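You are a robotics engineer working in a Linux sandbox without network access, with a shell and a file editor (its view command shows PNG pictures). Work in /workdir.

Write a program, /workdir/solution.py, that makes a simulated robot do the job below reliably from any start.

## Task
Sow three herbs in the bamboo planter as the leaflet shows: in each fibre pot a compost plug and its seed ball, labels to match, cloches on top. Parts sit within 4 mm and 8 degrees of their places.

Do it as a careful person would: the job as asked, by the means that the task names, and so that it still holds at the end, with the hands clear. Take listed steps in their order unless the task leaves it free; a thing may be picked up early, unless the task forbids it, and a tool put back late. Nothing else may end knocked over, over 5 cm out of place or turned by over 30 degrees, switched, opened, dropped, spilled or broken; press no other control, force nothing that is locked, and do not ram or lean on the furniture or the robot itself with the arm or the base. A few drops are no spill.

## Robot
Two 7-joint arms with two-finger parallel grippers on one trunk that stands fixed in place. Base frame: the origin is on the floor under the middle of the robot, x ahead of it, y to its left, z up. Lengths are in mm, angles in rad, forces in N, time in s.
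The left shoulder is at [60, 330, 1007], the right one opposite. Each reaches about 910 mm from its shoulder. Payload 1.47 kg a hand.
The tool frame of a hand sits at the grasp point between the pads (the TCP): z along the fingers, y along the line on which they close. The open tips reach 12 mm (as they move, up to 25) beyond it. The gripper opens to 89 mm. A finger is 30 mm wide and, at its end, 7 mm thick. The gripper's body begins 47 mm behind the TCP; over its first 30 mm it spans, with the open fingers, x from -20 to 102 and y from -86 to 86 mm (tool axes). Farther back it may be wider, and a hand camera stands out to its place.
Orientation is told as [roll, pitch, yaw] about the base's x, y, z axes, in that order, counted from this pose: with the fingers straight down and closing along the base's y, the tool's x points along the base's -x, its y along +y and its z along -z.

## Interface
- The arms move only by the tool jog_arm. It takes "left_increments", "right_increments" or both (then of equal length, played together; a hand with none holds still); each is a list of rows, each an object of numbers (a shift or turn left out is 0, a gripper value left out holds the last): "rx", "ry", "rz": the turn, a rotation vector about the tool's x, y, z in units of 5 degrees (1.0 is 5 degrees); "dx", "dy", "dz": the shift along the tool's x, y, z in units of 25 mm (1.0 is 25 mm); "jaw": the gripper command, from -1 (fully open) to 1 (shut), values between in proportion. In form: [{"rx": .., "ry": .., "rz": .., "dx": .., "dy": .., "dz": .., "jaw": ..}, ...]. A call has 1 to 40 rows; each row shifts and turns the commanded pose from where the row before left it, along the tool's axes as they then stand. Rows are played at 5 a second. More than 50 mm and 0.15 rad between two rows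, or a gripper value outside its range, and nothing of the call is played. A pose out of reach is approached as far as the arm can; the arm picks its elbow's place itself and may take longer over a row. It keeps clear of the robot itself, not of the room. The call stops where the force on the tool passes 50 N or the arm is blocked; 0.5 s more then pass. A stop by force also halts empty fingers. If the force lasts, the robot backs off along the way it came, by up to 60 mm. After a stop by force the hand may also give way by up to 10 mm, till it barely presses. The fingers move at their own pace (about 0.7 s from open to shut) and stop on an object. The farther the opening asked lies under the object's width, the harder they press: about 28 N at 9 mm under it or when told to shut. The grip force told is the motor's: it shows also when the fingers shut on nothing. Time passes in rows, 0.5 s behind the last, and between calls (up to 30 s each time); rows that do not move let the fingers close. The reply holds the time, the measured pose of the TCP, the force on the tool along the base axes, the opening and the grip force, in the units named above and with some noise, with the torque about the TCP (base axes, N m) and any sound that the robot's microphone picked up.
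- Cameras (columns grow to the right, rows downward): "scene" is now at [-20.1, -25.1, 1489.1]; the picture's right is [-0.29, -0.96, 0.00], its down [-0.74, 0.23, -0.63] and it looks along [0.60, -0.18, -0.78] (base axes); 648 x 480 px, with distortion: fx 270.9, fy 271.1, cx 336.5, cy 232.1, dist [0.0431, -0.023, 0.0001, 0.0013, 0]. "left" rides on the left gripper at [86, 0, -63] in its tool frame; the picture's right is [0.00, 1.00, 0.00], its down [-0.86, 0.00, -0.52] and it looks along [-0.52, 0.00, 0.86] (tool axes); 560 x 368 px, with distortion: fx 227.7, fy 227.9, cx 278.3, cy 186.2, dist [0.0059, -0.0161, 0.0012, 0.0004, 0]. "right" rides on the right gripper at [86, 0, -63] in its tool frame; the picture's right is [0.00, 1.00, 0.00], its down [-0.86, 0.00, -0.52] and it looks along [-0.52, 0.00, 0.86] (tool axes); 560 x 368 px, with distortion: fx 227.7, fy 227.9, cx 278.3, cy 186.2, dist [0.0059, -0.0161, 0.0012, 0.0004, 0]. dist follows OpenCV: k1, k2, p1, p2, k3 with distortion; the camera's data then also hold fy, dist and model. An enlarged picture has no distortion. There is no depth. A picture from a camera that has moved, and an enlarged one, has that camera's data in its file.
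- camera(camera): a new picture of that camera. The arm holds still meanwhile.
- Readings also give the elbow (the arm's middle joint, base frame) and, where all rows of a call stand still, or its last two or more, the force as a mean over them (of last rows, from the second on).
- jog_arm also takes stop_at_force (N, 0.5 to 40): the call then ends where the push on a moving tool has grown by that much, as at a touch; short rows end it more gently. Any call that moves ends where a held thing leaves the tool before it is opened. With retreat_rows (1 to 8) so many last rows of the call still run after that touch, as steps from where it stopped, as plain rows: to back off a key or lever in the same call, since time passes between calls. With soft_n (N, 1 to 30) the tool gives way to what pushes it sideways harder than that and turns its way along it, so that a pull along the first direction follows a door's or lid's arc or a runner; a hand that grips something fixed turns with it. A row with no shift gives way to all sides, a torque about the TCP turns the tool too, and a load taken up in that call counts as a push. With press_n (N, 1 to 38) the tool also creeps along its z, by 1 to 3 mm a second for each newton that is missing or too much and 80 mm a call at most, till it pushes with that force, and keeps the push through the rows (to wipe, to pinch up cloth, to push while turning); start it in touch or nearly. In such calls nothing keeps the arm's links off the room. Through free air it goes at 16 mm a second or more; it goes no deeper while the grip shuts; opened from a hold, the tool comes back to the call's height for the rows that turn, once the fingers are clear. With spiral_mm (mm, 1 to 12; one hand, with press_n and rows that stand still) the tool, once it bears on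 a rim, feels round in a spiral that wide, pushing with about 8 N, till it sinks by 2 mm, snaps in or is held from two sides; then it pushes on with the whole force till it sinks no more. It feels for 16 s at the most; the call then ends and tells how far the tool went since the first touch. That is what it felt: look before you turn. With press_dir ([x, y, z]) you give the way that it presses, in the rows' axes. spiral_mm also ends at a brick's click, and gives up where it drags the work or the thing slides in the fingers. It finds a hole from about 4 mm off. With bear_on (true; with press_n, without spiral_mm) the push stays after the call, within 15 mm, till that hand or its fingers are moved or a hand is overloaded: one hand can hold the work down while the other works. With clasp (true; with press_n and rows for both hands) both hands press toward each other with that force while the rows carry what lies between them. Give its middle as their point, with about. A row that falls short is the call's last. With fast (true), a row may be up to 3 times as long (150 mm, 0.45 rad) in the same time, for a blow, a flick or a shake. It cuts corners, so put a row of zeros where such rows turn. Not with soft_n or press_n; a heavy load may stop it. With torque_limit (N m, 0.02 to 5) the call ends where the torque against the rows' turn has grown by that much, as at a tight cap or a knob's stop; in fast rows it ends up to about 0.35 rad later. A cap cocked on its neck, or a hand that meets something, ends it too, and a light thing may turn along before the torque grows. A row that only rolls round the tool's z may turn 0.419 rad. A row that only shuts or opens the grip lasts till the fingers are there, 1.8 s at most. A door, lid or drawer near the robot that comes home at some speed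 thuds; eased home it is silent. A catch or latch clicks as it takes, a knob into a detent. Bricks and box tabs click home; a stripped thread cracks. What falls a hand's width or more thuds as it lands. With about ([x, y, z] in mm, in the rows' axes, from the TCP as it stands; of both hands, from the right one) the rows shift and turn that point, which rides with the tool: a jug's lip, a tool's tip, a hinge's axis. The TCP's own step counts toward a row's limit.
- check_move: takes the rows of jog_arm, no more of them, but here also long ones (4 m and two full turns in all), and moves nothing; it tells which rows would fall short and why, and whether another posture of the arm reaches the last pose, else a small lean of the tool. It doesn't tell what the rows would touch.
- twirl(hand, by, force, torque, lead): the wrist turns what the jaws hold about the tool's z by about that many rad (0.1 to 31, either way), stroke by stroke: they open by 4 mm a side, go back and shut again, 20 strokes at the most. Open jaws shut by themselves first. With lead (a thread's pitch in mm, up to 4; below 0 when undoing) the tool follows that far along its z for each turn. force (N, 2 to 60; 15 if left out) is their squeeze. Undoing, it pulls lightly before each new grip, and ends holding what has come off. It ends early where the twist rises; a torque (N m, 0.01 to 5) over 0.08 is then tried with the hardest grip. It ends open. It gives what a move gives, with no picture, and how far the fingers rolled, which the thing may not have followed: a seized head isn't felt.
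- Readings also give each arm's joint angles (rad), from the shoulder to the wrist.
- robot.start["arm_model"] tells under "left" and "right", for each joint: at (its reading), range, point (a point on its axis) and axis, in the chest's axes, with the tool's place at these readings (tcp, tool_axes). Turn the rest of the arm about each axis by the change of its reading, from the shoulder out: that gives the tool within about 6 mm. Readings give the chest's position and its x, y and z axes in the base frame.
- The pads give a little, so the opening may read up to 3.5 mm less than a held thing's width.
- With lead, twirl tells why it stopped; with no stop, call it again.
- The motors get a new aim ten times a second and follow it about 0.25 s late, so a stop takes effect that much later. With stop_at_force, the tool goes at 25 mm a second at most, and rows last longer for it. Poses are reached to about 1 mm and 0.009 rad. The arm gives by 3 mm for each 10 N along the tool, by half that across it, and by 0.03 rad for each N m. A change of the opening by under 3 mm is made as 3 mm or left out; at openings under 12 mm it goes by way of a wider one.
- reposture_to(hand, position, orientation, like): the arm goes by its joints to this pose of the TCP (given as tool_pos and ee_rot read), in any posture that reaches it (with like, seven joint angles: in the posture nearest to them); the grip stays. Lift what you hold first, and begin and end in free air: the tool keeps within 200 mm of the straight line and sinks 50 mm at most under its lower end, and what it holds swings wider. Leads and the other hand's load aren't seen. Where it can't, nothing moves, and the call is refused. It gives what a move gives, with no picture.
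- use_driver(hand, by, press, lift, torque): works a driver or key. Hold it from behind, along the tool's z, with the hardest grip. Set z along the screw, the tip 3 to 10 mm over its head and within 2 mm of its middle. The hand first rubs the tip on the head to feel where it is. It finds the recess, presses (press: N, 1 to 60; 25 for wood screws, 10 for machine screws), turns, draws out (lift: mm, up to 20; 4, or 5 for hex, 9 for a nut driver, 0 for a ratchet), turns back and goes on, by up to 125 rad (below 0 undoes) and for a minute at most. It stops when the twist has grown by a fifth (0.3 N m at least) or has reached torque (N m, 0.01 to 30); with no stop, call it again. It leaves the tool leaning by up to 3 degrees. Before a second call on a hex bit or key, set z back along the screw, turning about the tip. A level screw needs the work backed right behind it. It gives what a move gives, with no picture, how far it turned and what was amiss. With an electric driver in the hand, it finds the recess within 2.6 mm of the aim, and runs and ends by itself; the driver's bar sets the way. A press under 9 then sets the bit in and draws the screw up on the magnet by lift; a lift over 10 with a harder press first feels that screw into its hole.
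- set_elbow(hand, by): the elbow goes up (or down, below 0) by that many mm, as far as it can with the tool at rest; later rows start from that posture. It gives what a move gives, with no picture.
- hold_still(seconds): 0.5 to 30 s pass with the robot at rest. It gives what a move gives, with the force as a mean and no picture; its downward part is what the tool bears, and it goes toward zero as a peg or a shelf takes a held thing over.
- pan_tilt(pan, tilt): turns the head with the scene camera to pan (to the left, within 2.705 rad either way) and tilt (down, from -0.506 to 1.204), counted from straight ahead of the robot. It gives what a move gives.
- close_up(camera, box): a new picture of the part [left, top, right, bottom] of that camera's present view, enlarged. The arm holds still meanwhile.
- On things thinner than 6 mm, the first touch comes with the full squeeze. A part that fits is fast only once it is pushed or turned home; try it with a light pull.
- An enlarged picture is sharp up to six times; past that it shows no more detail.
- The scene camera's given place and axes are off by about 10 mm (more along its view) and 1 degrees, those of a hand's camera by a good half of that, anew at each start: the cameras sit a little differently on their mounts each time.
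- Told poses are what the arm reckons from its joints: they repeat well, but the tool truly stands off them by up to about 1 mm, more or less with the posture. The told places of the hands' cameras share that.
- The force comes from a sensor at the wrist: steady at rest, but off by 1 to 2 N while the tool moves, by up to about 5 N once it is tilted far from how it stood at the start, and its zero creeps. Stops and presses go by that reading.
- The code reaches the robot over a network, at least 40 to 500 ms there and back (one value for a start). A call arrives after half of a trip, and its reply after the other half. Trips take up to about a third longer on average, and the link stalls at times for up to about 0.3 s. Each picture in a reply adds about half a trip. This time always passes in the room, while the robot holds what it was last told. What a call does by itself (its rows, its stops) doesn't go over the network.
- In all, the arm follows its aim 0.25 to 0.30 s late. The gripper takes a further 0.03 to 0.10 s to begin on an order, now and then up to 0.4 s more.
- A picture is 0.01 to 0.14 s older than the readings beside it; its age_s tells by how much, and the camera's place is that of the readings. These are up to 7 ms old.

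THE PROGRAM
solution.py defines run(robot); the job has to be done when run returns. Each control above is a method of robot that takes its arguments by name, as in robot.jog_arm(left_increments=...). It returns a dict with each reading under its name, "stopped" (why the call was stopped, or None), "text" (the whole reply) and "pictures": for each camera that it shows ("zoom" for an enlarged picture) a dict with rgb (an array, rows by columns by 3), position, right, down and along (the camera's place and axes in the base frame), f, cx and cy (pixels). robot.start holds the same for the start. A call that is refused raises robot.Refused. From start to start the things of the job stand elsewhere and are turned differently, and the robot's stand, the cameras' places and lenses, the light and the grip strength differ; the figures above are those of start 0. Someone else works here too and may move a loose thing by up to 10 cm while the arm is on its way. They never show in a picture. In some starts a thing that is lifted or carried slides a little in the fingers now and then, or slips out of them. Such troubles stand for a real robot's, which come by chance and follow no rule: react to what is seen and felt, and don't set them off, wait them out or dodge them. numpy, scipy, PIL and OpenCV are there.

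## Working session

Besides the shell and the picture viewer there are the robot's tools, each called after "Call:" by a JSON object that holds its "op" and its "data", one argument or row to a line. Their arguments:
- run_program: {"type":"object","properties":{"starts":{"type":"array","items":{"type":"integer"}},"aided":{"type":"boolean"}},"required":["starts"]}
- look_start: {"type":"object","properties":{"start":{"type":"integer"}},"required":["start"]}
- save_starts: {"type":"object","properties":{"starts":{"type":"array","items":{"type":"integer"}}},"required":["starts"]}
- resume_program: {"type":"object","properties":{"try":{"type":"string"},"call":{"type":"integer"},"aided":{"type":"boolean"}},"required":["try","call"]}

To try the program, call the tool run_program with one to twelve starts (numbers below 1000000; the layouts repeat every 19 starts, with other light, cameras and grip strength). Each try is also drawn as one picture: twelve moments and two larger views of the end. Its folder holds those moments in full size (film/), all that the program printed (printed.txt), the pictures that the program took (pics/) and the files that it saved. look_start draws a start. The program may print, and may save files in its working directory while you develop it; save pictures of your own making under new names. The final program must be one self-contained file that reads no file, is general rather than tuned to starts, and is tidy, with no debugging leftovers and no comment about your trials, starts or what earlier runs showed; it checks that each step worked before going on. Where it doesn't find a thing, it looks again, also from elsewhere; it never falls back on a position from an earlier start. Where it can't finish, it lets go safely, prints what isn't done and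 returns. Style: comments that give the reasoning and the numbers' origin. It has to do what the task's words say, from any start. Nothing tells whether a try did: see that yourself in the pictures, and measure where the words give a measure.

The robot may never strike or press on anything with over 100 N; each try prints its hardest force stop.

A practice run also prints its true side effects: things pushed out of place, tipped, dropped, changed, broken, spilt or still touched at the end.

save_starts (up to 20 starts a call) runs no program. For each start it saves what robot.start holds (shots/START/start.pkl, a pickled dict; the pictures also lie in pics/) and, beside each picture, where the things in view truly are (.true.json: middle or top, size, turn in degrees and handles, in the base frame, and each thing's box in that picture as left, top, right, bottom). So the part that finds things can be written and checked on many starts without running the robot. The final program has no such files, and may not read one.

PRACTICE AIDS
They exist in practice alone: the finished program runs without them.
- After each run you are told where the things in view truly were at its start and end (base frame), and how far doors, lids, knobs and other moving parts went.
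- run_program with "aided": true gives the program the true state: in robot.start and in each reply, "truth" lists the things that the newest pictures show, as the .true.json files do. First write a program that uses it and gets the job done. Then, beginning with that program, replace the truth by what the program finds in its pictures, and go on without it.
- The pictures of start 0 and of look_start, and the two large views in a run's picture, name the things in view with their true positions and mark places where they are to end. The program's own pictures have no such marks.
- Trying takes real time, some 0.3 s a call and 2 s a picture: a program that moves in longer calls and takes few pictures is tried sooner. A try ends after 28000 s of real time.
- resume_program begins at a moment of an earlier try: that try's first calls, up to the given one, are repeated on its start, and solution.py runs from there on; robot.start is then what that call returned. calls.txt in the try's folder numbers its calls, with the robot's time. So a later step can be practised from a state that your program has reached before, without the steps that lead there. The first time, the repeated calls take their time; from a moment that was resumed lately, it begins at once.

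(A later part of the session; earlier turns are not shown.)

```bash
cd /workdir; grep -vE "  move|jaws|planter True" runs/012_start0/log.txt | cut -c1-170 | head -120
```

```text
[16 30s] misfit [0.4  2.03 0.45 1.24]
[16 30s] SURVEY [ 673.96 -209.32  774.51] -42.7 mount [  0.59   1.82 -12.81] [-0.27  0.7  -0.29] ['red', 'yellow', 'blue'] [ 854.64 -233.92  740.51] [('fibre pot', [474.0
[17 45s] PLAN fibre pot 2 [632.   7. 741.] pitch 0 135 137
[19 52s]   fit 11 fibre pot m 0.87 seen 1.00 d [ 0.64 -0.39 -0.07] tilt 0.0 | est-true [-0.65  1.11  0.95] tilt 0
[25 64s]   fit 12 fibre pot m 0.81 seen 0.68 d [-0.49  1.18  0.21] tilt 0.4 | est-true [0.1  0.6  0.61] tilt 0
[29 71s]   fit 13 fibre pot m 0.90 seen 1.00 d [0.99 0.2  0.01] tilt 0.4 | est-true [-0.13  1.57  1.03] tilt 0
[29 71s] INSPECT fibre pot 2 1.02 [0.77 0.67] 0.4
[30 73s] PLAN fibre pot 1 [474. -87. 741.] pitch 0 105 137
[32 76s]   fit 14 fibre pot m 0.88 seen 1.00 d [ 0.28  0.43 -0.03] tilt 0.0 | est-true [-0.29  1.03  1.02] tilt 0
[38 88s]   fit 15 fibre pot m 0.91 seen 0.67 d [-0.74  1.06 -0.07] tilt 0.7 | est-true [-0.26  1.07  0.93] tilt 0
[44 98s]   fit 16 fibre pot m 0.88 seen 1.00 d [1.52 0.13 0.01] tilt 0.8 | est-true [-0.3   1.6   1.02] tilt 0
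[44 98s] INSPECT fibre pot 1 1.54 [1.3  0.83] 0.8
[45 99s] PLAN fibre pot 0 [ 418. -158.  741.] pitch 0 135 137
[47 103s]   fit 17 fibre pot m 0.88 seen 1.00 d [-2.77 -0.44 -0.09] tilt 0.0 | est-true [0.14 0.6  0.93] tilt 0
[49 105s]   fit 18 fibre pot m 0.85 seen 1.00 d [-0.1  -0.08 -0.09] tilt 0.0 | est-true [0.04 0.52 0.84] tilt 0
[55 116s]   fit 19 fibre pot m 0.85 seen 0.68 d [-0.68  0.41  0.24] tilt 0.2 | est-true [-0.13  0.49  0.72] tilt 0
[59 122s]   fit 20 fibre pot m 0.88 seen 1.00 d [ 0.51 -0.97 -0.03] tilt 0.4 | est-true [-0.    1.42  0.98] tilt 0
[59 122s] INSPECT fibre pot 0 1.19 [ 1.04 -0.58] 0.4
[60 124s] PLAN compost plug 2 [472.  26. 741.] pitch 0 135 137
[62 127s]   fit 21 compost plug m 1.00 seen 1.00 d [-2.25  1.78  0.33] tilt 0.0 | est-true [-1.25  0.6   1.34] tilt 0
[64 129s]   fit 22 compost plug m 0.99 seen 1.00 d [ 0.45 -0.22  0.28] tilt 0.0 | est-true [-0.8   0.38  1.62] tilt 0
[69 140s]   fit 23 compost plug m 0.99 seen 0.82 d [-0.27  0.01  0.58] tilt 0.5 | est-true [0.17 0.47 1.56] tilt 1
[73 147s]   fit 24 compost plug m 0.86 seen 1.00 d [ 1.68 -3.02  0.  ] tilt 0.4 | est-true [-0.1   1.48  1.01] tilt 0
[73 147s] INSPECT compost plug 2 3.59 [ 3.43 -1.07] 0.4
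[74 149s] PLAN compost plug 1 [403. -30. 741.] pitch 0 135 137
[76 153s]   fit 25 compost plug m 1.00 seen 1.00 d [ 0.24 -0.09  0.34] tilt 0.0 | est-true [-0.47  0.9   1.36] tilt 0
[81 163s]   fit 26 compost plug m 1.00 seen 0.82 d [-0.03  0.74  1.02] tilt 0.3 | est-true [0.5  0.69 1.69] tilt 0
[86 172s]   fit 27 compost plug m 0.91 seen 1.00 d [ 1.35 -0.28  0.04] tilt 0.7 | est-true [-0.23  1.3   1.05] tilt 0
[86 172s] INSPECT compost plug 1 1.61 [1.44 0.73] 0.7
[87 174s] PLAN compost plug 0 [336. -94. 741.] pitch 0 135 137
[89 178s]   fit 28 compost plug m 1.00 seen 1.00 d [ 1.4  -0.21  0.26] tilt 0.0 | est-true [0.01 0.37 1.26] tilt 0
[94 188s]   fit 29 compost plug m 0.97 seen 0.82 d [-0.32  0.55  0.65] tilt 0.3 | est-true [0.33 0.5  1.62] tilt 1
[98 195s]   fit 30 compost plug m 0.96 seen 1.00 d [ 0.11 -0.39  0.04] tilt 0.6 | est-true [-0.89  1.16  1.05] tilt 0
[98 195s] INSPECT compost plug 0 0.63 [ 0.57 -0.28] 0.6
[99 197s] PLAN blue seed ball 2 [ 507. -296.  753.] pitch 0 135 137
[101 200s]   fit 31 blue seed ball m 1.00 seen 1.00 d [-0.79  0.46 -0.08] tilt 0.0 | est-true [0.04 1.12 0.43] tilt 0
[106 210s]   fit 32 blue seed ball m 1.00 seen 0.43 d [-0.48  0.94 -0.09] tilt 0.2 | est-true [-0.74  0.86  0.12] tilt 2
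[112 219s]   fit 33 blue seed ball m 0.98 seen 1.00 d [ 2.8  -2.2  -0.03] tilt 0.0 | est-true [-1.06  1.34  0.48] tilt 1
[112 219s] INSPECT blue seed ball 2 3.56 [3.55 0.29] 0.0
[113 221s] PLAN yellow seed ball 1 [ 466. -267.  753.] pitch 0 135 137
[115 224s]   fit 34 yellow seed ball m 1.00 seen 1.00 d [0.04 1.56 0.01] tilt 0.0 | est-true [-0.69  1.41  0.54] tilt 1
[117 226s]   fit 35 yellow seed ball m 1.00 seen 1.00 d [ 0.25 -0.22  0.01] tilt 0.0 | est-true [-0.44  1.19  0.55] tilt 1
[122 236s]   fit 36 yellow seed ball m 1.00 seen 0.41 d [-0.89  0.34  0.4 ] tilt 0.0 | est-true [-0.06  0.54  0.77] tilt 2
[126 242s]   fit 37 yellow seed ball m 1.00 seen 1.00 d [ 2.65 -1.31 -0.03] tilt 0.0 | est-true [0.08 1.48 0.48] tilt 2
[126 242s] INSPECT yellow seed ball 1 2.96 [2.83 0.84] 0.0
[127 244s] PLAN red seed ball 0 [ 547. -327.  752.] pitch 0 135 137
[129 247s]   fit 38 red seed ball m 1.00 seen 1.00 d [-0.3   1.58 -0.02] tilt 0.0 | est-true [-0.08  1.05  0.47] tilt 1
[131 249s]   fit 39 red seed ball m 1.00 seen 1.00 d [ 0.26 -0.11 -0.03] tilt 0.0 | est-true [0.19 0.94 0.44] tilt 1
[136 258s]   fit 40 red seed ball m 1.00 seen 0.41 d [-0.63  0.57  0.46] tilt 0.6 | est-true [-0.55  1.26 -0.14] tilt 1
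[140 264s]   fit 41 red seed ball m 0.80 seen 1.00 d [-0.45 -0.07  0.01] tilt 0.0 | est-true [-0.73  1.39  0.52] tilt 2
[140 264s] INSPECT red seed ball 0 0.45 [-0.28 -0.36] 0.0
[141 266s] PLAN red label 0 [ 665. -355.  749.] pitch 0 138 137
[143 270s]   fit 42 red label m 1.00 d [-0.54 -0.66  0.01] tilt 1.5 yaw -43.0 | est-true [-0.18  1.22  1.01] tilt 2
[149 282s]   fit 43 red label m 1.00 seen 0.53 d [-0.23  0.57  0.  ] tilt 0.3 | est-true [-0.18  0.92  0.51] tilt 0
[150 284s]    reply ["stopped in row 7 (right hand): the force on the tool changed by as much as was asked; the commanded pose now lies on the row's line, as far along as
[152 286s]   fit 44 red label m 0.98 seen 0.53 d [-0.18  0.13  0.  ] tilt 0.2 | est-true [-0.32  0.69  0.12] tilt 0
[158 296s]    reply ["stopped in row 6 (right hand): the force on the tool changed by as much as was asked; the commanded pose now lies on the row's line, as far along as
[160 297s]   fit 45 red label m 0.96 seen 0.52 d [-0.44  0.45  0.  ] tilt 0.2 | est-true [-0.93  0.89  0.85] tilt 0
[162 301s]    reply ["stopped in row 4 (right hand): the force on the tool changed by as much as was asked; the commanded pose now lies on the row's line, as far along as
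[165 304s]   fit 46 red label m 1.00 seen 0.53 d [-0.04  0.03  0.  ] tilt 0.2 | est-true [-0.95  1.17  0.07] tilt 0
[166 306s]    reply ["stopped in row 7 (right hand): the force on the tool changed by as much as was asked; the commanded pose now lies on the row's line, as far along as
[169 309s]   fit 47 red label m 1.00 seen 0.52 d [-0.81  0.74  0.  ] tilt 0.3 | est-true [-1.23  0.93 -0.13] tilt 1
[171 313s]    reply ["stopped in row 4 (right hand): the force on the tool changed by as much as was asked; the commanded pose now lies on the row's line, as far along as
[174 316s]   fit 48 red label m 1.00 seen 0.52 d [-0.05  0.16 -0.  ] tilt 0.4 | est-true [-1.06  1.37  0.17] tilt 0
[177 321s]    reply ["stopped in row 8 (right hand): the force on the tool changed by as much as was asked; the commanded pose now lies on the row's line, as far along as
[180 325s]   fit 49 red label m 1.00 seen 1.00 d [-1.57 -0.05  0.01] tilt 1.7 | est-true [-0.83  1.59  1.01] tilt 2
[180 325s] INSPECT red label 0 2.75 [-1.25 -2.46] 1.7
[181 326s] PLAN yellow label 1 [ 704. -392.  749.] pitch 0 137 137
[184 331s]   fit 50 yellow label m 1.00 d [-0.55  3.76  0.  ] tilt 0.1 yaw -41.7 | est-true [-0.95  1.54  1.02] tilt 0
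[186 333s]   fit 51 yellow label m 1.00 d [-0.15  0.18 -0.  ] tilt 0.1 yaw -40.4 | est-true [-1.06  1.67  1.02] tilt 0
[191 344s]   fit 52 yellow label m 1.00 seen 0.53 d [-0.44  0.41  0.  ] tilt 0.3 | est-true [-0.56  0.92  0.47] tilt 0
[196 352s]   fit 53 yellow label m 0.96 seen 1.00 d [-0.   -0.67  0.03] tilt 2.6 | est-true [0.09 0.9  0.99] tilt 3
[196 352s] INSPECT yellow label 1 2.71 [ 0.75 -2.6 ] 2.6
[197 354s] PLAN blue label 2 [ 632. -323.  749.] pitch 15 138 137
[199 357s]   fit 54 blue label m 1.00 d [-2.86  2.83  0.01] tilt 1.5 yaw -42.6 | est-true [-0.58  1.73  1.02] tilt 2
[201 358s]   fit 55 blue label m 1.00 d [-0.07  0.24  0.  ] tilt 1.3 yaw -42.6 | est-true [-0.6   1.78  1.02] tilt 2
[206 369s]   fit 56 blue label m 1.00 seen 0.36 d [-0.76  0.48  0.  ] tilt 0.7 | est-true [-0.28  0.9   1.23] tilt 0
[207 371s]    reply ["stopped in row 6 (right hand): the force on the tool changed by as much as was asked; the commanded pose now lies on the row's line, as far along as
[209 373s]   fit 57 blue label m 1.00 seen 0.35 d [-0.3   0.29  0.  ] tilt 0.2 | est-true [-1.02  1.03  0.75] tilt 0
[210 375s]    reply ["stopped in row 4 (right hand): the force on the tool changed by as much as was asked; the commanded pose now lies on the row's line, as far along as
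[212 376s]   fit 58 blue label m 1.00 seen 0.35 d [0.04 0.01 0.  ] tilt 0.2 | est-true [-0.19  1.58  0.72] tilt 0
[213 379s]    reply ["stopped in row 5 (right hand): the force on the tool changed by as much as was asked; the commanded pose now lies on the row's line, as far along as
[216 382s]   fit 59 blue label m 1.00 seen 0.35 d [-0.06  0.09  0.  ] tilt 0.3 | est-true [-1.12  0.73  1.12] tilt 0
[218 385s]    reply ["stopped in row 6 (right hand): the force on the tool changed by as much as was asked; the commanded pose now lies on the row's line, as far along as
[221 388s]   fit 60 blue label m 1.00 seen 0.33 d [-0.9   0.83  0.01] tilt 0.8 | est-true [-1.09  1.4   0.13] tilt 1
[222 390s]    reply ["stopped in row 4 (right hand): the force on the tool changed by as much as was asked; the commanded pose now lies on the row's line, as far along as
[225 393s]   fit 61 blue label m 1.00 seen 0.34 d [ 0.51 -0.19 -0.  ] tilt 0.6 | est-true [-0.3   1.55  0.82] tilt 0
[227 397s]    reply ["stopped in row 6 (right hand): the force on the tool changed by as much as was asked; the commanded pose now lies on the row's line, as far along as
[228 399s] PRINT blue label, station 3: the blue label does not go into its place
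[229 401s]    reply ["stopped in row 6 (right hand): the force on the tool changed by as much as was asked; the commanded pose now lies on the row's line, as far along as
[233 405s] PLAN blue label 2 [ 770. -236.  749.] pitch 15 140 137
[235 408s]   fit 63 blue label m 1.00 d [-1.06  1.   -0.  ] tilt 0.1 yaw 137.1 | est-true [-0.92  1.06  1.01] tilt 0
[237 410s]   fit 64 blue label m 1.00 d [-0.09 -0.13 -0.  ] tilt 0.1 yaw -40.1 | est-true [-0.95  1.05  1.01] tilt 0
[242 418s]   fit 65 blue label m 1.00 seen 0.47 d [-0.41 -0.25  0.  ] tilt 0.1 | est-true [-0.26  0.85  1.06] tilt 0
[245 422s]    reply ["stopped in row 4 (right hand): the force on the tool changed by as much as was asked; the commanded pose now lies on the row's line, as far along as
[247 424s]   fit 66 blue label m 1.00 seen 0.47 d [-0.22  0.05  0.  ] tilt 0.2 | est-true [-0.24  0.95  0.91] tilt 0
[248 426s]    reply ["stopped in row 4 (right hand): the force on the tool changed by as much as was asked; the commanded pose now lies on the row's line, as far along as
[250 428s]   fit 67 blue label m 1.00 seen 0.48 d [ 0.15 -0.21  0.  ] tilt 0.2 | est-true [0.32 0.28 0.62] tilt 0
[253 433s]    reply ["stopped in row 4 (right hand): the force on the tool changed by as much as was asked; the commanded pose now lies on the row's line, as far along as
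[255 434s]   fit 68 blue label m 1.00 seen 0.47 d [-0.34  0.28  0.  ] tilt 0.1 | est-true [0.14 0.4  1.01] tilt 0
[259 441s]    reply ["stopped in row 6 (right hand): the force on the tool changed by as much as was asked; the commanded pose now lies on the row's line, as far along as
[262 444s]   fit 69 blue label m 1.00 seen 0.44 d [-0.84  0.82  0.  ] tilt 0.6 | est-true [-0.44  0.77  0.4 ] tilt 0
[263 446s]    reply ["stopped in row 4 (right hand): the force on the tool changed by as much as was asked; the commanded pose now lies on the row's line, as far along as
[266 449s]   fit 70 blue label m 1.00 seen 0.44 d [ 0.53 -0.17 -0.  ] tilt 0.6 | est-true [-0.2   1.01  0.8 ] tilt 1
[269 454s]    reply ["stopped in row 6 (right hand): the force on the tool changed by as much as was asked; the commanded pose now lies on the row's line, as far along as
[270 456s] PRINT blue label, station 3: the blue label does not go into its place
[271 457s]    reply ["stopped in row 5 (right hand): the force on the tool changed by as much as was asked; the commanded pose now lies on the row's line, as far along as
[275 462s] PLAN blue label 2 [ 771. -234.  749.] pitch 15 133 137
[277 464s]   fit 72 blue label m 1.00 d [-2.11  0.35  0.01] tilt 2.0 yaw -43.4 | est-true [-1.1   1.12  1.  ] tilt 2
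[279 466s]   fit 73 blue label m 0.95 d [-0.06 -0.18  0.01] tilt 2.1 yaw -43.3 | est-true [-1.16  1.01  1.01] tilt 2
[284 474s]   fit 74 blue label m 1.00 seen 0.49 d [ 0.23 -1.13  0.  ] tilt 0.6 | est-true [-0.06  1.04  0.8 ] tilt 0
[286 478s]    reply ["stopped in row 6 (right hand): the force on the tool changed by as much as was asked; the commanded pose now lies on the row's line, as far along as
[288 479s]   fit 75 blue label m 1.00 seen 0.47 d [-0.39  0.09  0.  ] tilt 0.2 | est-true [-0.41  0.93  0.85] tilt 1
[289 482s]    reply ["stopped in row 6 (right hand): the force on the tool changed by as much as was asked; the commanded pose now lies on the row's line, as far along as
[291 484s]   fit 76 blue label m 1.00 seen 0.46 d [-0.28  0.17 -0.  ] tilt 0.3 | est-true [-0.85  1.45  0.49] tilt 1
[293 487s]    reply ["stopped in row 4 (right hand): the force on the tool changed by as much as was asked; the commanded pose now lies on the row's line, as far along as
[295 489s]   fit 77 blue label m 1.00 seen 0.46 d [-0.47  0.4   0.  ] tilt 0.3 | est-true [-0.35  1.25  0.37] tilt 1
[297 493s]    reply ["stopped in row 7 (right hand): the force on the tool changed by as much as was asked; the commanded pose now lies on the row's line, as far along as
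[300 496s]   fit 78 blue label m 0.98 seen 0.45 d [-0.47  0.41  0.  ] tilt 0.5 | est-true [-0.44  1.39  0.32] tilt 1
[303 501s]    reply ["stopped in row 4 (right hand): the force on the tool changed by as much as was asked; the commanded pose now lies on the row's line, as far along as
```

```bash
cd /workdir && wc -l src/*.py debug.py && cat src/a_head.py src/b_view.py
```

```text
  204 src/a_head.py
  345 src/b_view.py
  187 src/c_parts.py
  125 src/d_arm.py
  437 src/e_job.py
   69 debug.py
 1367 total
"""Sow three herbs in the bamboo planter, in the leaflet's order: pots, compost plugs,
seed balls, labels, cloches.

The right arm does the work and the left one is parked.  The head camera gives a first
survey.  The hand camera, calibrated on the planter, measures each part just before it is
gripped, again in the hand over its place, and once more after it has been let go.
Lengths are in mm, forces in N, headings and pitches in degrees, in the base frame.
"""
import copy
from dataclasses import dataclass, field

import cv2
import numpy as np
from scipy.ndimage import map_coordinates, maximum_filter
from scipy.optimize import least_squares
from scipy.spatial.transform import Rotation

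UP = np.array([0.0, 0.0, 1.0])

# The planter in its own frame: origin in the middle of its top, x along it from the first
# herb to the last, y towards the label slots.  Sizes are taken from enlarged pictures.
PLANTER_HALF = np.array([138.0, 58.0])
PLANTER_HEIGHT = 34.0
STATIONS = (-88.0, 0.0, 88.0)
WELL_Y, WELL_RADIUS = -10.0, 25.6
SLOT_Y, SLOT_HALF = 47.0, np.array([8.8, 1.8])
TABLE_Z = 740.0  # for the head camera's survey; the hand camera then measures it

# The leaflet's board, 428 x 303 and leaning back by 31 degrees, from the middle of its foot.
LEAFLET = np.array([[-214.0, 0, 0], [214.0, 0, 0], [214.0, 156.0, 260.0], [-214.0, 156.0, 260.0]])


# ---------------------------------------------------------------------------- geometry

def turn(axis, degrees):
    return Rotation.from_euler(axis, degrees, degrees=True).as_matrix()


def unit(v):
    return v / np.linalg.norm(v, axis=-1, keepdims=True)


def wrap(degrees):
    return (degrees + 180.0) % 360.0 - 180.0


def bearing(v):
    return float(np.degrees(np.arctan2(v[1], v[0])))


@dataclass
class Pose:
    """A place and a set of axes (the columns of R)."""
    p: np.ndarray
    R: np.ndarray = field(default_factory=lambda: np.eye(3))

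    def __call__(self, points):
        return np.asarray(points, float) @ self.R.T + self.p

    def __matmul__(self, other):
        return Pose(self(other.p), self.R @ other.R)

    def inverse(self):
        return Pose(-self.R.T @ self.p, self.R.T)

    def shifted(self, by):
        return Pose(self.p + np.asarray(by, float), self.R)

    def nudged(self, step, pivot=(0.0, 0.0, 0.0)):
        """Shifted by step[:3] and turned by step[3:] (degrees) about a point of its own."""
        spin = Rotation.from_rotvec(step[3:], degrees=True).as_matrix()
        centre = self(pivot)
        return Pose(centre + step[:3] + spin @ (self.p - centre), spin @ self.R)

    @property
    def yaw(self):
        return bearing(self.R[:, 0])

    @property
    def tilt(self):
        return float(np.degrees(np.arccos(np.clip(self.R[2, 2], -1.0, 1.0))))


def upright(x, y, z, yaw=0.0):
    return Pose(np.array([x, y, z], float), turn("z", yaw))


def circle(radius, z, count=48, centre=(0.0, 0.0)):
    a = np.linspace(0.0, 2 * np.pi, count, endpoint=False)
    return np.column_stack([centre[0] + radius * np.cos(a), centre[1] + radius * np.sin(a),
                            np.full(count, float(z))])


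def lathe(*rings):
    """Points of a round body, from (radius, height) pairs."""
    return np.vstack([circle(radius, z) for radius, z in rings])


def rectangle(half, z=0.0, centre=(0.0, 0.0)):
    signs = np.array([[-1, -1], [1, -1], [1, 1], [-1, 1]])
    return np.column_stack([signs * half + centre, np.full(4, float(z))])


def box_corners(low, high):
    return np.array([[x, y, z] for x in (low[0], high[0]) for y in (low[1], high[1])
                     for z in (low[2], high[2])], float)


def trace(loop, spacing):
    """Evenly spread points on a closed polygon, and the direction of travel at each."""
    sides = np.roll(loop, -1, axis=0) - loop
    ends = np.cumsum(np.linalg.norm(sides, axis=1))
    count = max(8, int(ends[-1] / spacing))
    along = (np.arange(count) + 0.5) * ends[-1] / count
    side = np.searchsorted(ends, along)
    ahead = unit(sides[side])
    return loop[side] + sides[side] - ahead * (ends[side] - along)[:, None], ahead


# ---------------------------------------------------------------------------- the hand

FULL_OPENING = 89.0
SHOULDER = np.array([60.0, -330.0, 1007.0])
FINGERS_DOWN = np.diag([-1.0, 1.0, -1.0])


def hand_axes(heading, pitch):
    """Fingers down, then leant by pitch towards the camera's side.  At heading 0 the
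    camera is on the robot's side of the hand."""
    return turn("z", heading) @ turn("y", pitch) @ FINGERS_DOWN


def fingertip(opening):
    """How far the tips reach beyond the TCP: they swing on 55 mm links, from 12 mm when
    wide open to 25 mm at an opening of 18 mm."""
    return np.sqrt(55.0 ** 2 - (opening / 2 - 9.0) ** 2) - 30.0


def hand_boxes(opening):
    """The hand as boxes (low corner, high corner) in the tool frame; the first six are the
    fingers and their links.  Measured on pictures of the hand from the side."""
    tip, half = fingertip(opening), opening / 2
    elbow = 58.0 + 0.32 * opening
    boxes = []
    for near, far, wide, top, bottom in ((half, half + 7.0, 15.0, tip - 42.0, tip),
                                         (half, half + 14.0, 15.0, tip - 47.0, tip - 14.0),
                                         (half, elbow, 18.0, -90.0, tip - 45.0)):
        boxes.append(((-wide, near, top), (wide, far, bottom)))
        boxes.append(((-wide, -far, top), (wide, -near, bottom)))
    boxes.append(((-22.0, -52.0, -77.0), (22.0, 52.0, -47.0)))     # body
    boxes.append(((-40.0, -52.0, -160.0), (40.0, 52.0, -77.0)))
    boxes.append(((20.0, -18.0, -110.0), (103.0, 18.0, -47.0)))    # camera and bracket
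    boxes.append(((-52.0, -52.0, -290.0), (52.0, 52.0, -160.0)))   # wrist
    return boxes


def clearance(tool, boxes, points):
    """The least distance from boxes that ride with the tool to any of the points."""
    local = tool.inverse()(points)[:, None]
    low, high = np.array(boxes).transpose(1, 0, 2)
    return float(np.linalg.norm(np.maximum(np.maximum(low - local, local - high), 0), axis=2).min())


@dataclass
class Stance:
    """A pose of the hand with its fingers closing along a level line."""
    p: np.ndarray
    heading: float
    pitch: float = 0.0

    def __post_init__(self):
        # The last joint cannot swing the camera past the side of the shoulder.  Counting
        # headings from there makes each turn take the way round that is open.
        self.outward = bearing(self.p - SHOULDER)
        self.heading = self.outward + (self.heading - self.outward) % 360.0

    @classmethod
    def of(cls, pose):
        return cls(pose.p, bearing(pose.R[:, 1]) - 90.0,
                   float(np.degrees(np.arctan2(pose.R[2, 0], -pose.R[2, 2]))))

    @property
    def pose(self):
        return Pose(self.p, hand_axes(self.heading, self.pitch))

    def raised(self, by):
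        return Stance(self.p + by * UP, self.heading, self.pitch)

    def spare_reach(self):
        """How much farther the arm could stretch.  From the arm's model: 649 mm from the
        shoulder to a wrist joint that lies 247 mm behind the TCP and 76 mm off its axis."""
        if abs(self.heading - self.outward - 180.0) > 150.0:
            return -np.inf
        axis = self.pose.R[:, 2]
        wrist = self.p - 247.0 * axis - SHOULDER
        along = wrist @ axis
        return 649.0 - np.hypot(along, np.linalg.norm(wrist - along * axis) - 76.0)

    def steps_to(self, goal, pace):
        """Stances on the straight way, at most pace mm and 7 degrees apart."""
        shift, swing, tip = goal.p - self.p, goal.heading - self.heading, goal.pitch - self.pitch
        count = int(max(np.linalg.norm(shift) / pace, np.hypot(swing, tip) / 7.0)) + 1
        return [Stance(self.p + t * shift, self.heading + t * swing, self.pitch + t * tip)
                for t in np.arange(1, count + 1) / count]


# ---------------------------------------------------------------------------- pictures

class View:
    """A picture together with its camera."""

    def __init__(self, picture, mount=None, gains=1.0):
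        self.rgb = picture["rgb"].astype(np.float32) * np.asarray(gains, np.float32)
        axes = np.column_stack([picture["right"], picture["down"], picture["along"]])
        self.told = Pose(np.array(picture["position"], float),
                         Rotation.from_matrix(axes).as_matrix())
        self.camera = self.told if mount is None else self.told @ mount
        self.focal = np.array([picture["f"], picture.get("fy", picture["f"])], float)
        self.centre = np.array([picture["cx"], picture["cy"]], float)
        self.distortion = np.array(picture.get("dist", np.zeros(5)), float)
        self.size = np.array(self.rgb.shape[1::-1])
        self.free = np.ones(self.rgb.shape[:2], np.float32)  # 0 where something hides the view
        self.maps = {}

    def rebalance(self, gains):
        self.rgb, self.maps = self.rgb * np.asarray(gains, np.float32), {}

    def project(self, points):
        local = (np.asarray(points, float) - self.camera.p) @ self.camera.R
        depth = np.maximum(local[..., 2], 1.0)
        x, y = local[..., 0] / depth, local[..., 1] / depth
        k1, k2, p1, p2, k3 = self.distortion
        r2 = np.minimum(x * x + y * y, 2.5)  # the lens model holds only inside the picture
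        k = 1 + r2 * (k1 + r2 * (k2 + r2 * k3))
        return self.centre + self.focal * np.stack(
            [x * k + 2 * p1 * x * y + p2 * (r2 + 2 * x * x),
             y * k + p1 * (r2 + 2 * y * y) + 2 * p2 * x * y], axis=-1)

    def scale(self, point):
        """Pixels to the millimetre at that point."""
        return self.focal[0] / max((point - self.camera.p) @ self.camera.R[:, 2], 20.0)

    def hide(self, points, margin=2.0):
        """Rule out the part of the picture that a convex body covers, margin mm wider."""
        local = (points - self.camera.p) @ self.camera.R
        if local[:, 2].min() < 5.0:
            return
        hull = cv2.convexHull(np.clip(self.project(points), -2e4, 2e4).round().astype(np.int32))
        cv2.fillConvexPoly(self.free, hull, 0.0)
        if margin > 0:
            width = max(1, int(2 * margin * self.scale(points.mean(axis=0))))
            cv2.polylines(self.free, [hull], True, 0.0, width)

    def without(self, bodies):
        """The same picture with those bodies ruled out as well."""
        view = copy.copy(self)
        view.free = self.free.copy()
        for points in bodies:
            view.hide(points)
        return view

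    def map(self, feature):
        if feature not in self.maps:
            self.maps[feature] = feature(cv2.GaussianBlur(self.rgb, (0, 0), 0.7))
        return self.maps[feature]

    @staticmethod
    def sample(image, pixels):
        """The image at those pixels, 0 outside it."""
        at = [pixels[..., 1], pixels[..., 0]]
        if image.ndim == 2:
            return map_coordinates(image, at, order=1)
        return np.stack([map_coordinates(image[..., c], at, order=1)
                         for c in range(image.shape[2])], axis=-1)

    def sees(self, points):
        return self.sample(self.free, self.project(points)) > 0.99

    def plan(self, image, middle, half, cell):
        """The image redrawn on the level square round middle, and the place of each cell."""
        steps = np.arange(-half, half + cell / 2, cell)
        x, y = np.meshgrid(steps, steps)
        places = middle + np.stack([x, y, np.zeros_like(x)], axis=-1)
        pixels = np.clip(self.project(places), -1e4, 1e4).astype(np.float32)
        return cv2.remap(image, pixels[..., 0], pixels[..., 1], cv2.INTER_LINEAR), places


# Feature maps: each is high on its part and low round it.  All but the first are ratios or
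# logarithms, so that shade and exposure drop out.  The constants keep the grain of dark
# areas down.

def ratio(rgb, a, b):
    return (rgb[..., a] - rgb[..., b]) / (rgb[..., a] + rgb[..., b] + 12.0)


def bamboo(rgb):
    return (rgb[..., 0] - rgb[..., 2]) / 120.0


def bright(rgb):
    return np.log(rgb + 10.0)


def paper(rgb):
    return np.log(rgb.min(axis=2) + 10.0)


def light(rgb):
    return np.log(rgb.mean(axis=2) + 10.0)


def dark(rgb):
    return -light(rgb)


def glass(rgb):
    return ratio(rgb, 2, 0)


def red(rgb):
    return np.maximum(ratio(rgb, 0, 1) - 0.5 * np.abs(ratio(rgb, 1, 2)) - 0.05, 0)


def yellow(rgb):
    """Yellow paint has red and green nearly level (ratio 0.07); bamboo has 0.14 or more."""
    return np.maximum(ratio(rgb, 1, 2) - 2.0 * np.abs(ratio(rgb, 0, 1) - 0.05) - 0.1, 0)


def blue(rgb):
    return np.maximum(glass(rgb) + 0.1, 0)


def green(rgb):
    return np.maximum(np.minimum(ratio(rgb, 1, 0), ratio(rgb, 1, 2)), 0)


HERBS = (red, yellow, blue)  # basil, dill, parsley: the leaflet's order from left to right


# ---------------------------------------------------------------------------- outlines

@dataclass
class Edge:
    """Points of a part's outline, in the part's frame.  Seen from the camera, the side that
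    is high in the feature map lies to the left of the direction of travel."""
    points: np.ndarray
    ahead: np.ndarray
    feature: object
    contrast: float  # the least step in the map that counts as this edge

    def where(self, keep):
        return Edge(self.points[keep], self.ahead[keep], self.feature, self.contrast)


def silhouette(view, pose, body, feature, contrast, spacing=2.0, behind=None):
    """The outline of a convex body, without what the convex body "behind" covers."""
    def hull(points):
        return cv2.convexHull(view.project(pose(points)).astype(np.float32), clockwise=True,
                              returnPoints=False).ravel()

    edge = Edge(*trace(body[hull(body)], spacing), feature, contrast)
    if behind is None:
        return edge
    cover = view.project(pose(behind[hull(behind)])).astype(np.float32)
    return edge.where(np.array([cv2.pointPolygonTest(cover, tuple(pixel), False) < 0
                                for pixel in view.project(pose(edge.points))]))


@dataclass
class Fit:
    pose: Pose
    match: float  # share of the outline in view that was found where the pose puts it
    seen: float   # share of the outline that is in view


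def search_edge(view, edge, pose, reach):
    """Look across the outline, reach mm to either side, for the step that belongs to it."""
    points = pose(edge.points)
    pixels = view.project(points)
    ahead = view.project(points + 0.1 * edge.ahead @ pose.R.T) - pixels
    outward = unit(np.column_stack([-ahead[:, 1], ahead[:, 0]]) + 1e-12)
    scale = view.scale(points.mean(axis=0))
    span = max(reach * scale, 2.0)
    pace = max(0.5, span / 24)
    gap = int(round(max(1.5, 0.3 * scale) / pace)) or 1
    count = int(span / pace) + gap + 1
    offsets = np.arange(-count, count + 1) * pace
    lines = pixels[:, None] + offsets[:, None] * outward[:, None]
    profile = view.sample(view.map(edge.feature), lines)
    drop = profile[:, :-2 * gap] - profile[:, 2 * gap:]
    if drop.ndim == 3:
        drop = drop.max(axis=2)
    free = view.sample(view.free, lines) > 0.99
    drop *= free[:, :-2 * gap] & free[:, 2 * gap:]
    offsets = offsets[gap:-gap]
    peak = (drop[:, 1:-1] >= drop[:, :-2]) & (drop[:, 1:-1] >= drop[:, 2:])
    # Of several steps prefer the near one, so that a neighbour's edge does not capture it.
    merit = peak * np.minimum(drop[:, 1:-1], 4 * edge.contrast) \
        * np.exp(-0.7 * (offsets[1:-1] / span) ** 2)
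    best = merit.argmax(axis=1) + 1
    rows = np.arange(len(best))
    before, at, after = (drop[rows, best + k] for k in (-1, 0, 1))
    fine = 0.5 * (before - after) / np.minimum(before - 2 * at + after, -1e-6)
    found = pixels + (offsets[best] + np.clip(fine, -1, 1) * pace)[:, None] * outward
    seen = free[:, count - gap] & free[:, count + gap]
    return found, outward / scale, seen & (at > edge.contrast) & (merit.max(axis=1) > 0), seen


def fit_outline(view, outline, start, moves, reaches, slack=0.8, pivot=(0.0, 0.0, 0.0)):
    """Move a part until its outline lies on the edges in the picture.

    outline(view, pose) lists the part's edges.  The rows of moves are the shifts and turns
    that are allowed (see Pose.nudged), each as large as it is expected to be at most.
    The search narrows through reaches; an edge within slack mm counts as a match.
    """
    moves = np.asarray(moves, float)
    amounts = np.zeros(len(moves))
    for reach in reaches:
        pose = start.nudged(amounts @ moves, pivot)
        edges = [edge for edge in outline(view, pose) if len(edge.points)]
        found, normals, good, seen = (np.concatenate(column) for column in zip(
            *[search_edge(view, edge, pose, reach) for edge in edges]))
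        points = np.concatenate([edge.points for edge in edges])
        if good.sum() < 6:
            return Fit(pose, 0.0, float(seen.mean()))

        def misses(values):
            pixels = view.project(start.nudged(values @ moves, pivot)(points[good]))
            return ((pixels - found[good]) * normals[good]).sum(axis=1)

        for spread in (0.6, 0.3, 0.15):  # Gauss-Newton, trusting outliers less each time
            miss = misses(amounts)
            slopes = np.column_stack([(misses(amounts + 1e-4 * e) - miss) / 1e-4
                                      for e in np.eye(len(moves))])
            weights = 1.0 / (1.0 + (miss / max(spread * reach, 0.3 * slack)) ** 2) ** 2
            weighted = slopes.T * weights
            amounts = amounts - np.linalg.solve(weighted @ slopes + np.eye(len(moves)),
                                                weighted @ miss + amounts)
    slack = max(slack, 1.1 / view.scale(start.p))
    match = (np.abs(misses(amounts)) < slack).sum() / max(seen.sum(), 1)
    return Fit(start.nudged(amounts @ moves, pivot), float(match), float(seen.mean()))


def freedom(x=0.0, y=0.0, z=0.0, lean=0.0, yaw=0.0):
    """Moves for fit_outline along and about the base's axes."""
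    sizes = np.array([x, y, z, lean, lean, yaw])
    return np.diag(sizes)[sizes > 0]


# ---------------------------------------------------------------------------- the planter

def planter_outline(empty_wells):
    edges = [Edge(*trace(rectangle(PLANTER_HALF), 4.0), bamboo, 0.10)]
    for x in STATIONS:
        edges.append(Edge(*trace(rectangle(SLOT_HALF, 0, (x, SLOT_Y))[::-1], 1.5), bamboo, 0.10))
        if empty_wells:
            rim = circle(WELL_RADIUS, 0, 96, (x, WELL_Y))[::-1]
            edges.append(Edge(*trace(rim, 3.0), bamboo, 0.10))
    return lambda view, pose: edges


def find_planter(view, middle, half, empty_wells=True):
    """Search the level square round middle for the planter's top; its fit, or None."""
    cell = 4.0
    image, places = view.plan(np.clip(view.map(bamboo), 0, 1) * view.free, middle, half, cell)
    steps = np.arange(-44, 45) * cell
    x, y = np.meshgrid(steps, steps)
    guesses = []
    for yaw in range(0, 360, 5):
        local = np.stack([x, y, 0 * x], axis=-1) @ turn("z", yaw)
        outside = (np.abs(local[..., :2]) - PLANTER_HALF).max(axis=-1)
        top = outside < 0
        for station in STATIONS:
            top &= np.hypot(local[..., 0] - station, local[..., 1] - WELL_Y) > WELL_RADIUS
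        rest = ~top & (outside < 20.0)
        score = cv2.filter2D(image, -1, (top / top.sum() - rest / rest.sum()).astype(np.float32),
                             borderType=cv2.BORDER_CONSTANT)
        guesses.append((score.max(), upright(*places.reshape(-1, 3)[score.argmax()], yaw)))
    fits = []
    for _, guess in sorted(guesses, key=lambda g: -g[0])[:3]:
        for flip in (0.0, 180.0):  # only the slots and the wells' offset tell its front
            fits.append(fit_outline(view, planter_outline(empty_wells),
                                    upright(*guess.p, guess.yaw + flip),
                                    freedom(30, 30, 15, 2, 15), (14, 10, 6, 3, 1.5)))
    best = max(fits, key=lambda fit: fit.match)
    return best if best.match > 0.55 and best.seen > 0.4 else None


def white_balance(view, planter):
    """Gains that bring the bamboo to its usual colour, which takes out a camera's cast."""
    spots = planter([[x, y, 0] for x in np.arange(-130, 131, 5) for y in (-52, -44, 24, 32, 40)])
    colour = np.median(view.sample(view.rgb, view.project(spots[view.sees(spots)])), axis=0)
    gains = np.array([190.0, 141.0, 73.0]) / colour
    return gains / gains[1]


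def solve_mount(sightings):
    """How the hand camera really sits, from (told camera pose, planter as seen from that
    camera) pairs: the mount that makes all of them show one level planter.
    Returns the mount, the planter and each sighting's misfit."""
    corners = rectangle(PLANTER_HALF)
    first = sightings[0][0] @ sightings[0][1]

    def unpack(v):
        return Pose(v[:3], Rotation.from_rotvec(v[3:6], degrees=True).as_matrix()), upright(*v[6:])

    def misfits(v):
        mount, planter = unpack(v)
        return np.array([(told @ mount @ seen)(corners) - planter(corners)
                         for told, seen in sightings])

    # The mount is off by some 6 mm and 0.6 degrees, a told pose by some 0.6 mm.
    v = least_squares(lambda v: np.r_[misfits(v).ravel() / 0.6, v[:3] / 6.0, v[3:6] / 0.6],
                      np.r_[np.zeros(6), first.p, first.yaw], loss="soft_l1", f_scale=2.0).x
    return (*unpack(v), np.linalg.norm(misfits(v), axis=2).mean(axis=1))


def read_herbs(view, planter):
    """The herbs' colours from station to station, from the dots on the planter's front.
    None if this picture does not show them."""
    x, z = np.meshgrid(np.arange(-44.0, 44.0), np.arange(-26.0, -8.0))
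    amounts = np.zeros((3, 3))
    for i, station in enumerate(STATIONS):
        front = planter(np.stack([x + station, 0 * x - PLANTER_HALF[1], z], axis=-1))
        for j, colour in enumerate(HERBS):
            amounts[i, j] = (view.sample(view.map(colour), view.project(front)) > 0.2).sum()
    order = amounts.argmax(axis=0)
    if len(set(order)) < 3 or amounts.max(axis=0).min() < 40:  # a dot covers some 150 mm2
        return None
    return [HERBS[j] for j in np.argsort(order)]


def find_leaflet(view, planter):
    """The leaflet, which stands somewhere behind the planter and faces about the same way."""
    points, ahead = trace(LEAFLET, 25.0)
    inward = np.cross(unit(np.cross(*np.diff(LEAFLET[:3], axis=0))), ahead)
    image = cv2.GaussianBlur(cv2.dilate(view.map(paper), np.ones((3, 3))), (0, 0), 1.5)
    x, y = np.meshgrid(np.arange(-280, 281, 10), np.arange(40, 360, 10))
    feet = planter(np.stack([x, y, 0 * x - PLANTER_HEIGHT], axis=-1)).reshape(-1, 1, 3)
    guesses = []
    for yaw in planter.yaw + np.arange(-48, 49, 3):
        inside, outside = (view.sample(image, view.project(
            feet + (points + step * inward) @ turn("z", yaw).T)) for step in (9.0, -14.0))
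        score = np.clip(inside - outside, -0.3, 0.3).mean(axis=1)
        guesses.append((score.max(), upright(*feet[score.argmax(), 0], yaw)))
    border = [Edge(*trace(LEAFLET, 8.0), paper, 0.12)]
    fit = fit_outline(view, lambda view, pose: border, max(guesses, key=lambda g: g[0])[1],
                      freedom(20, 20, yaw=10), (20, 12, 6, 4), slack=4.0)
    return fit.pose if fit.match > 0.5 else None
```

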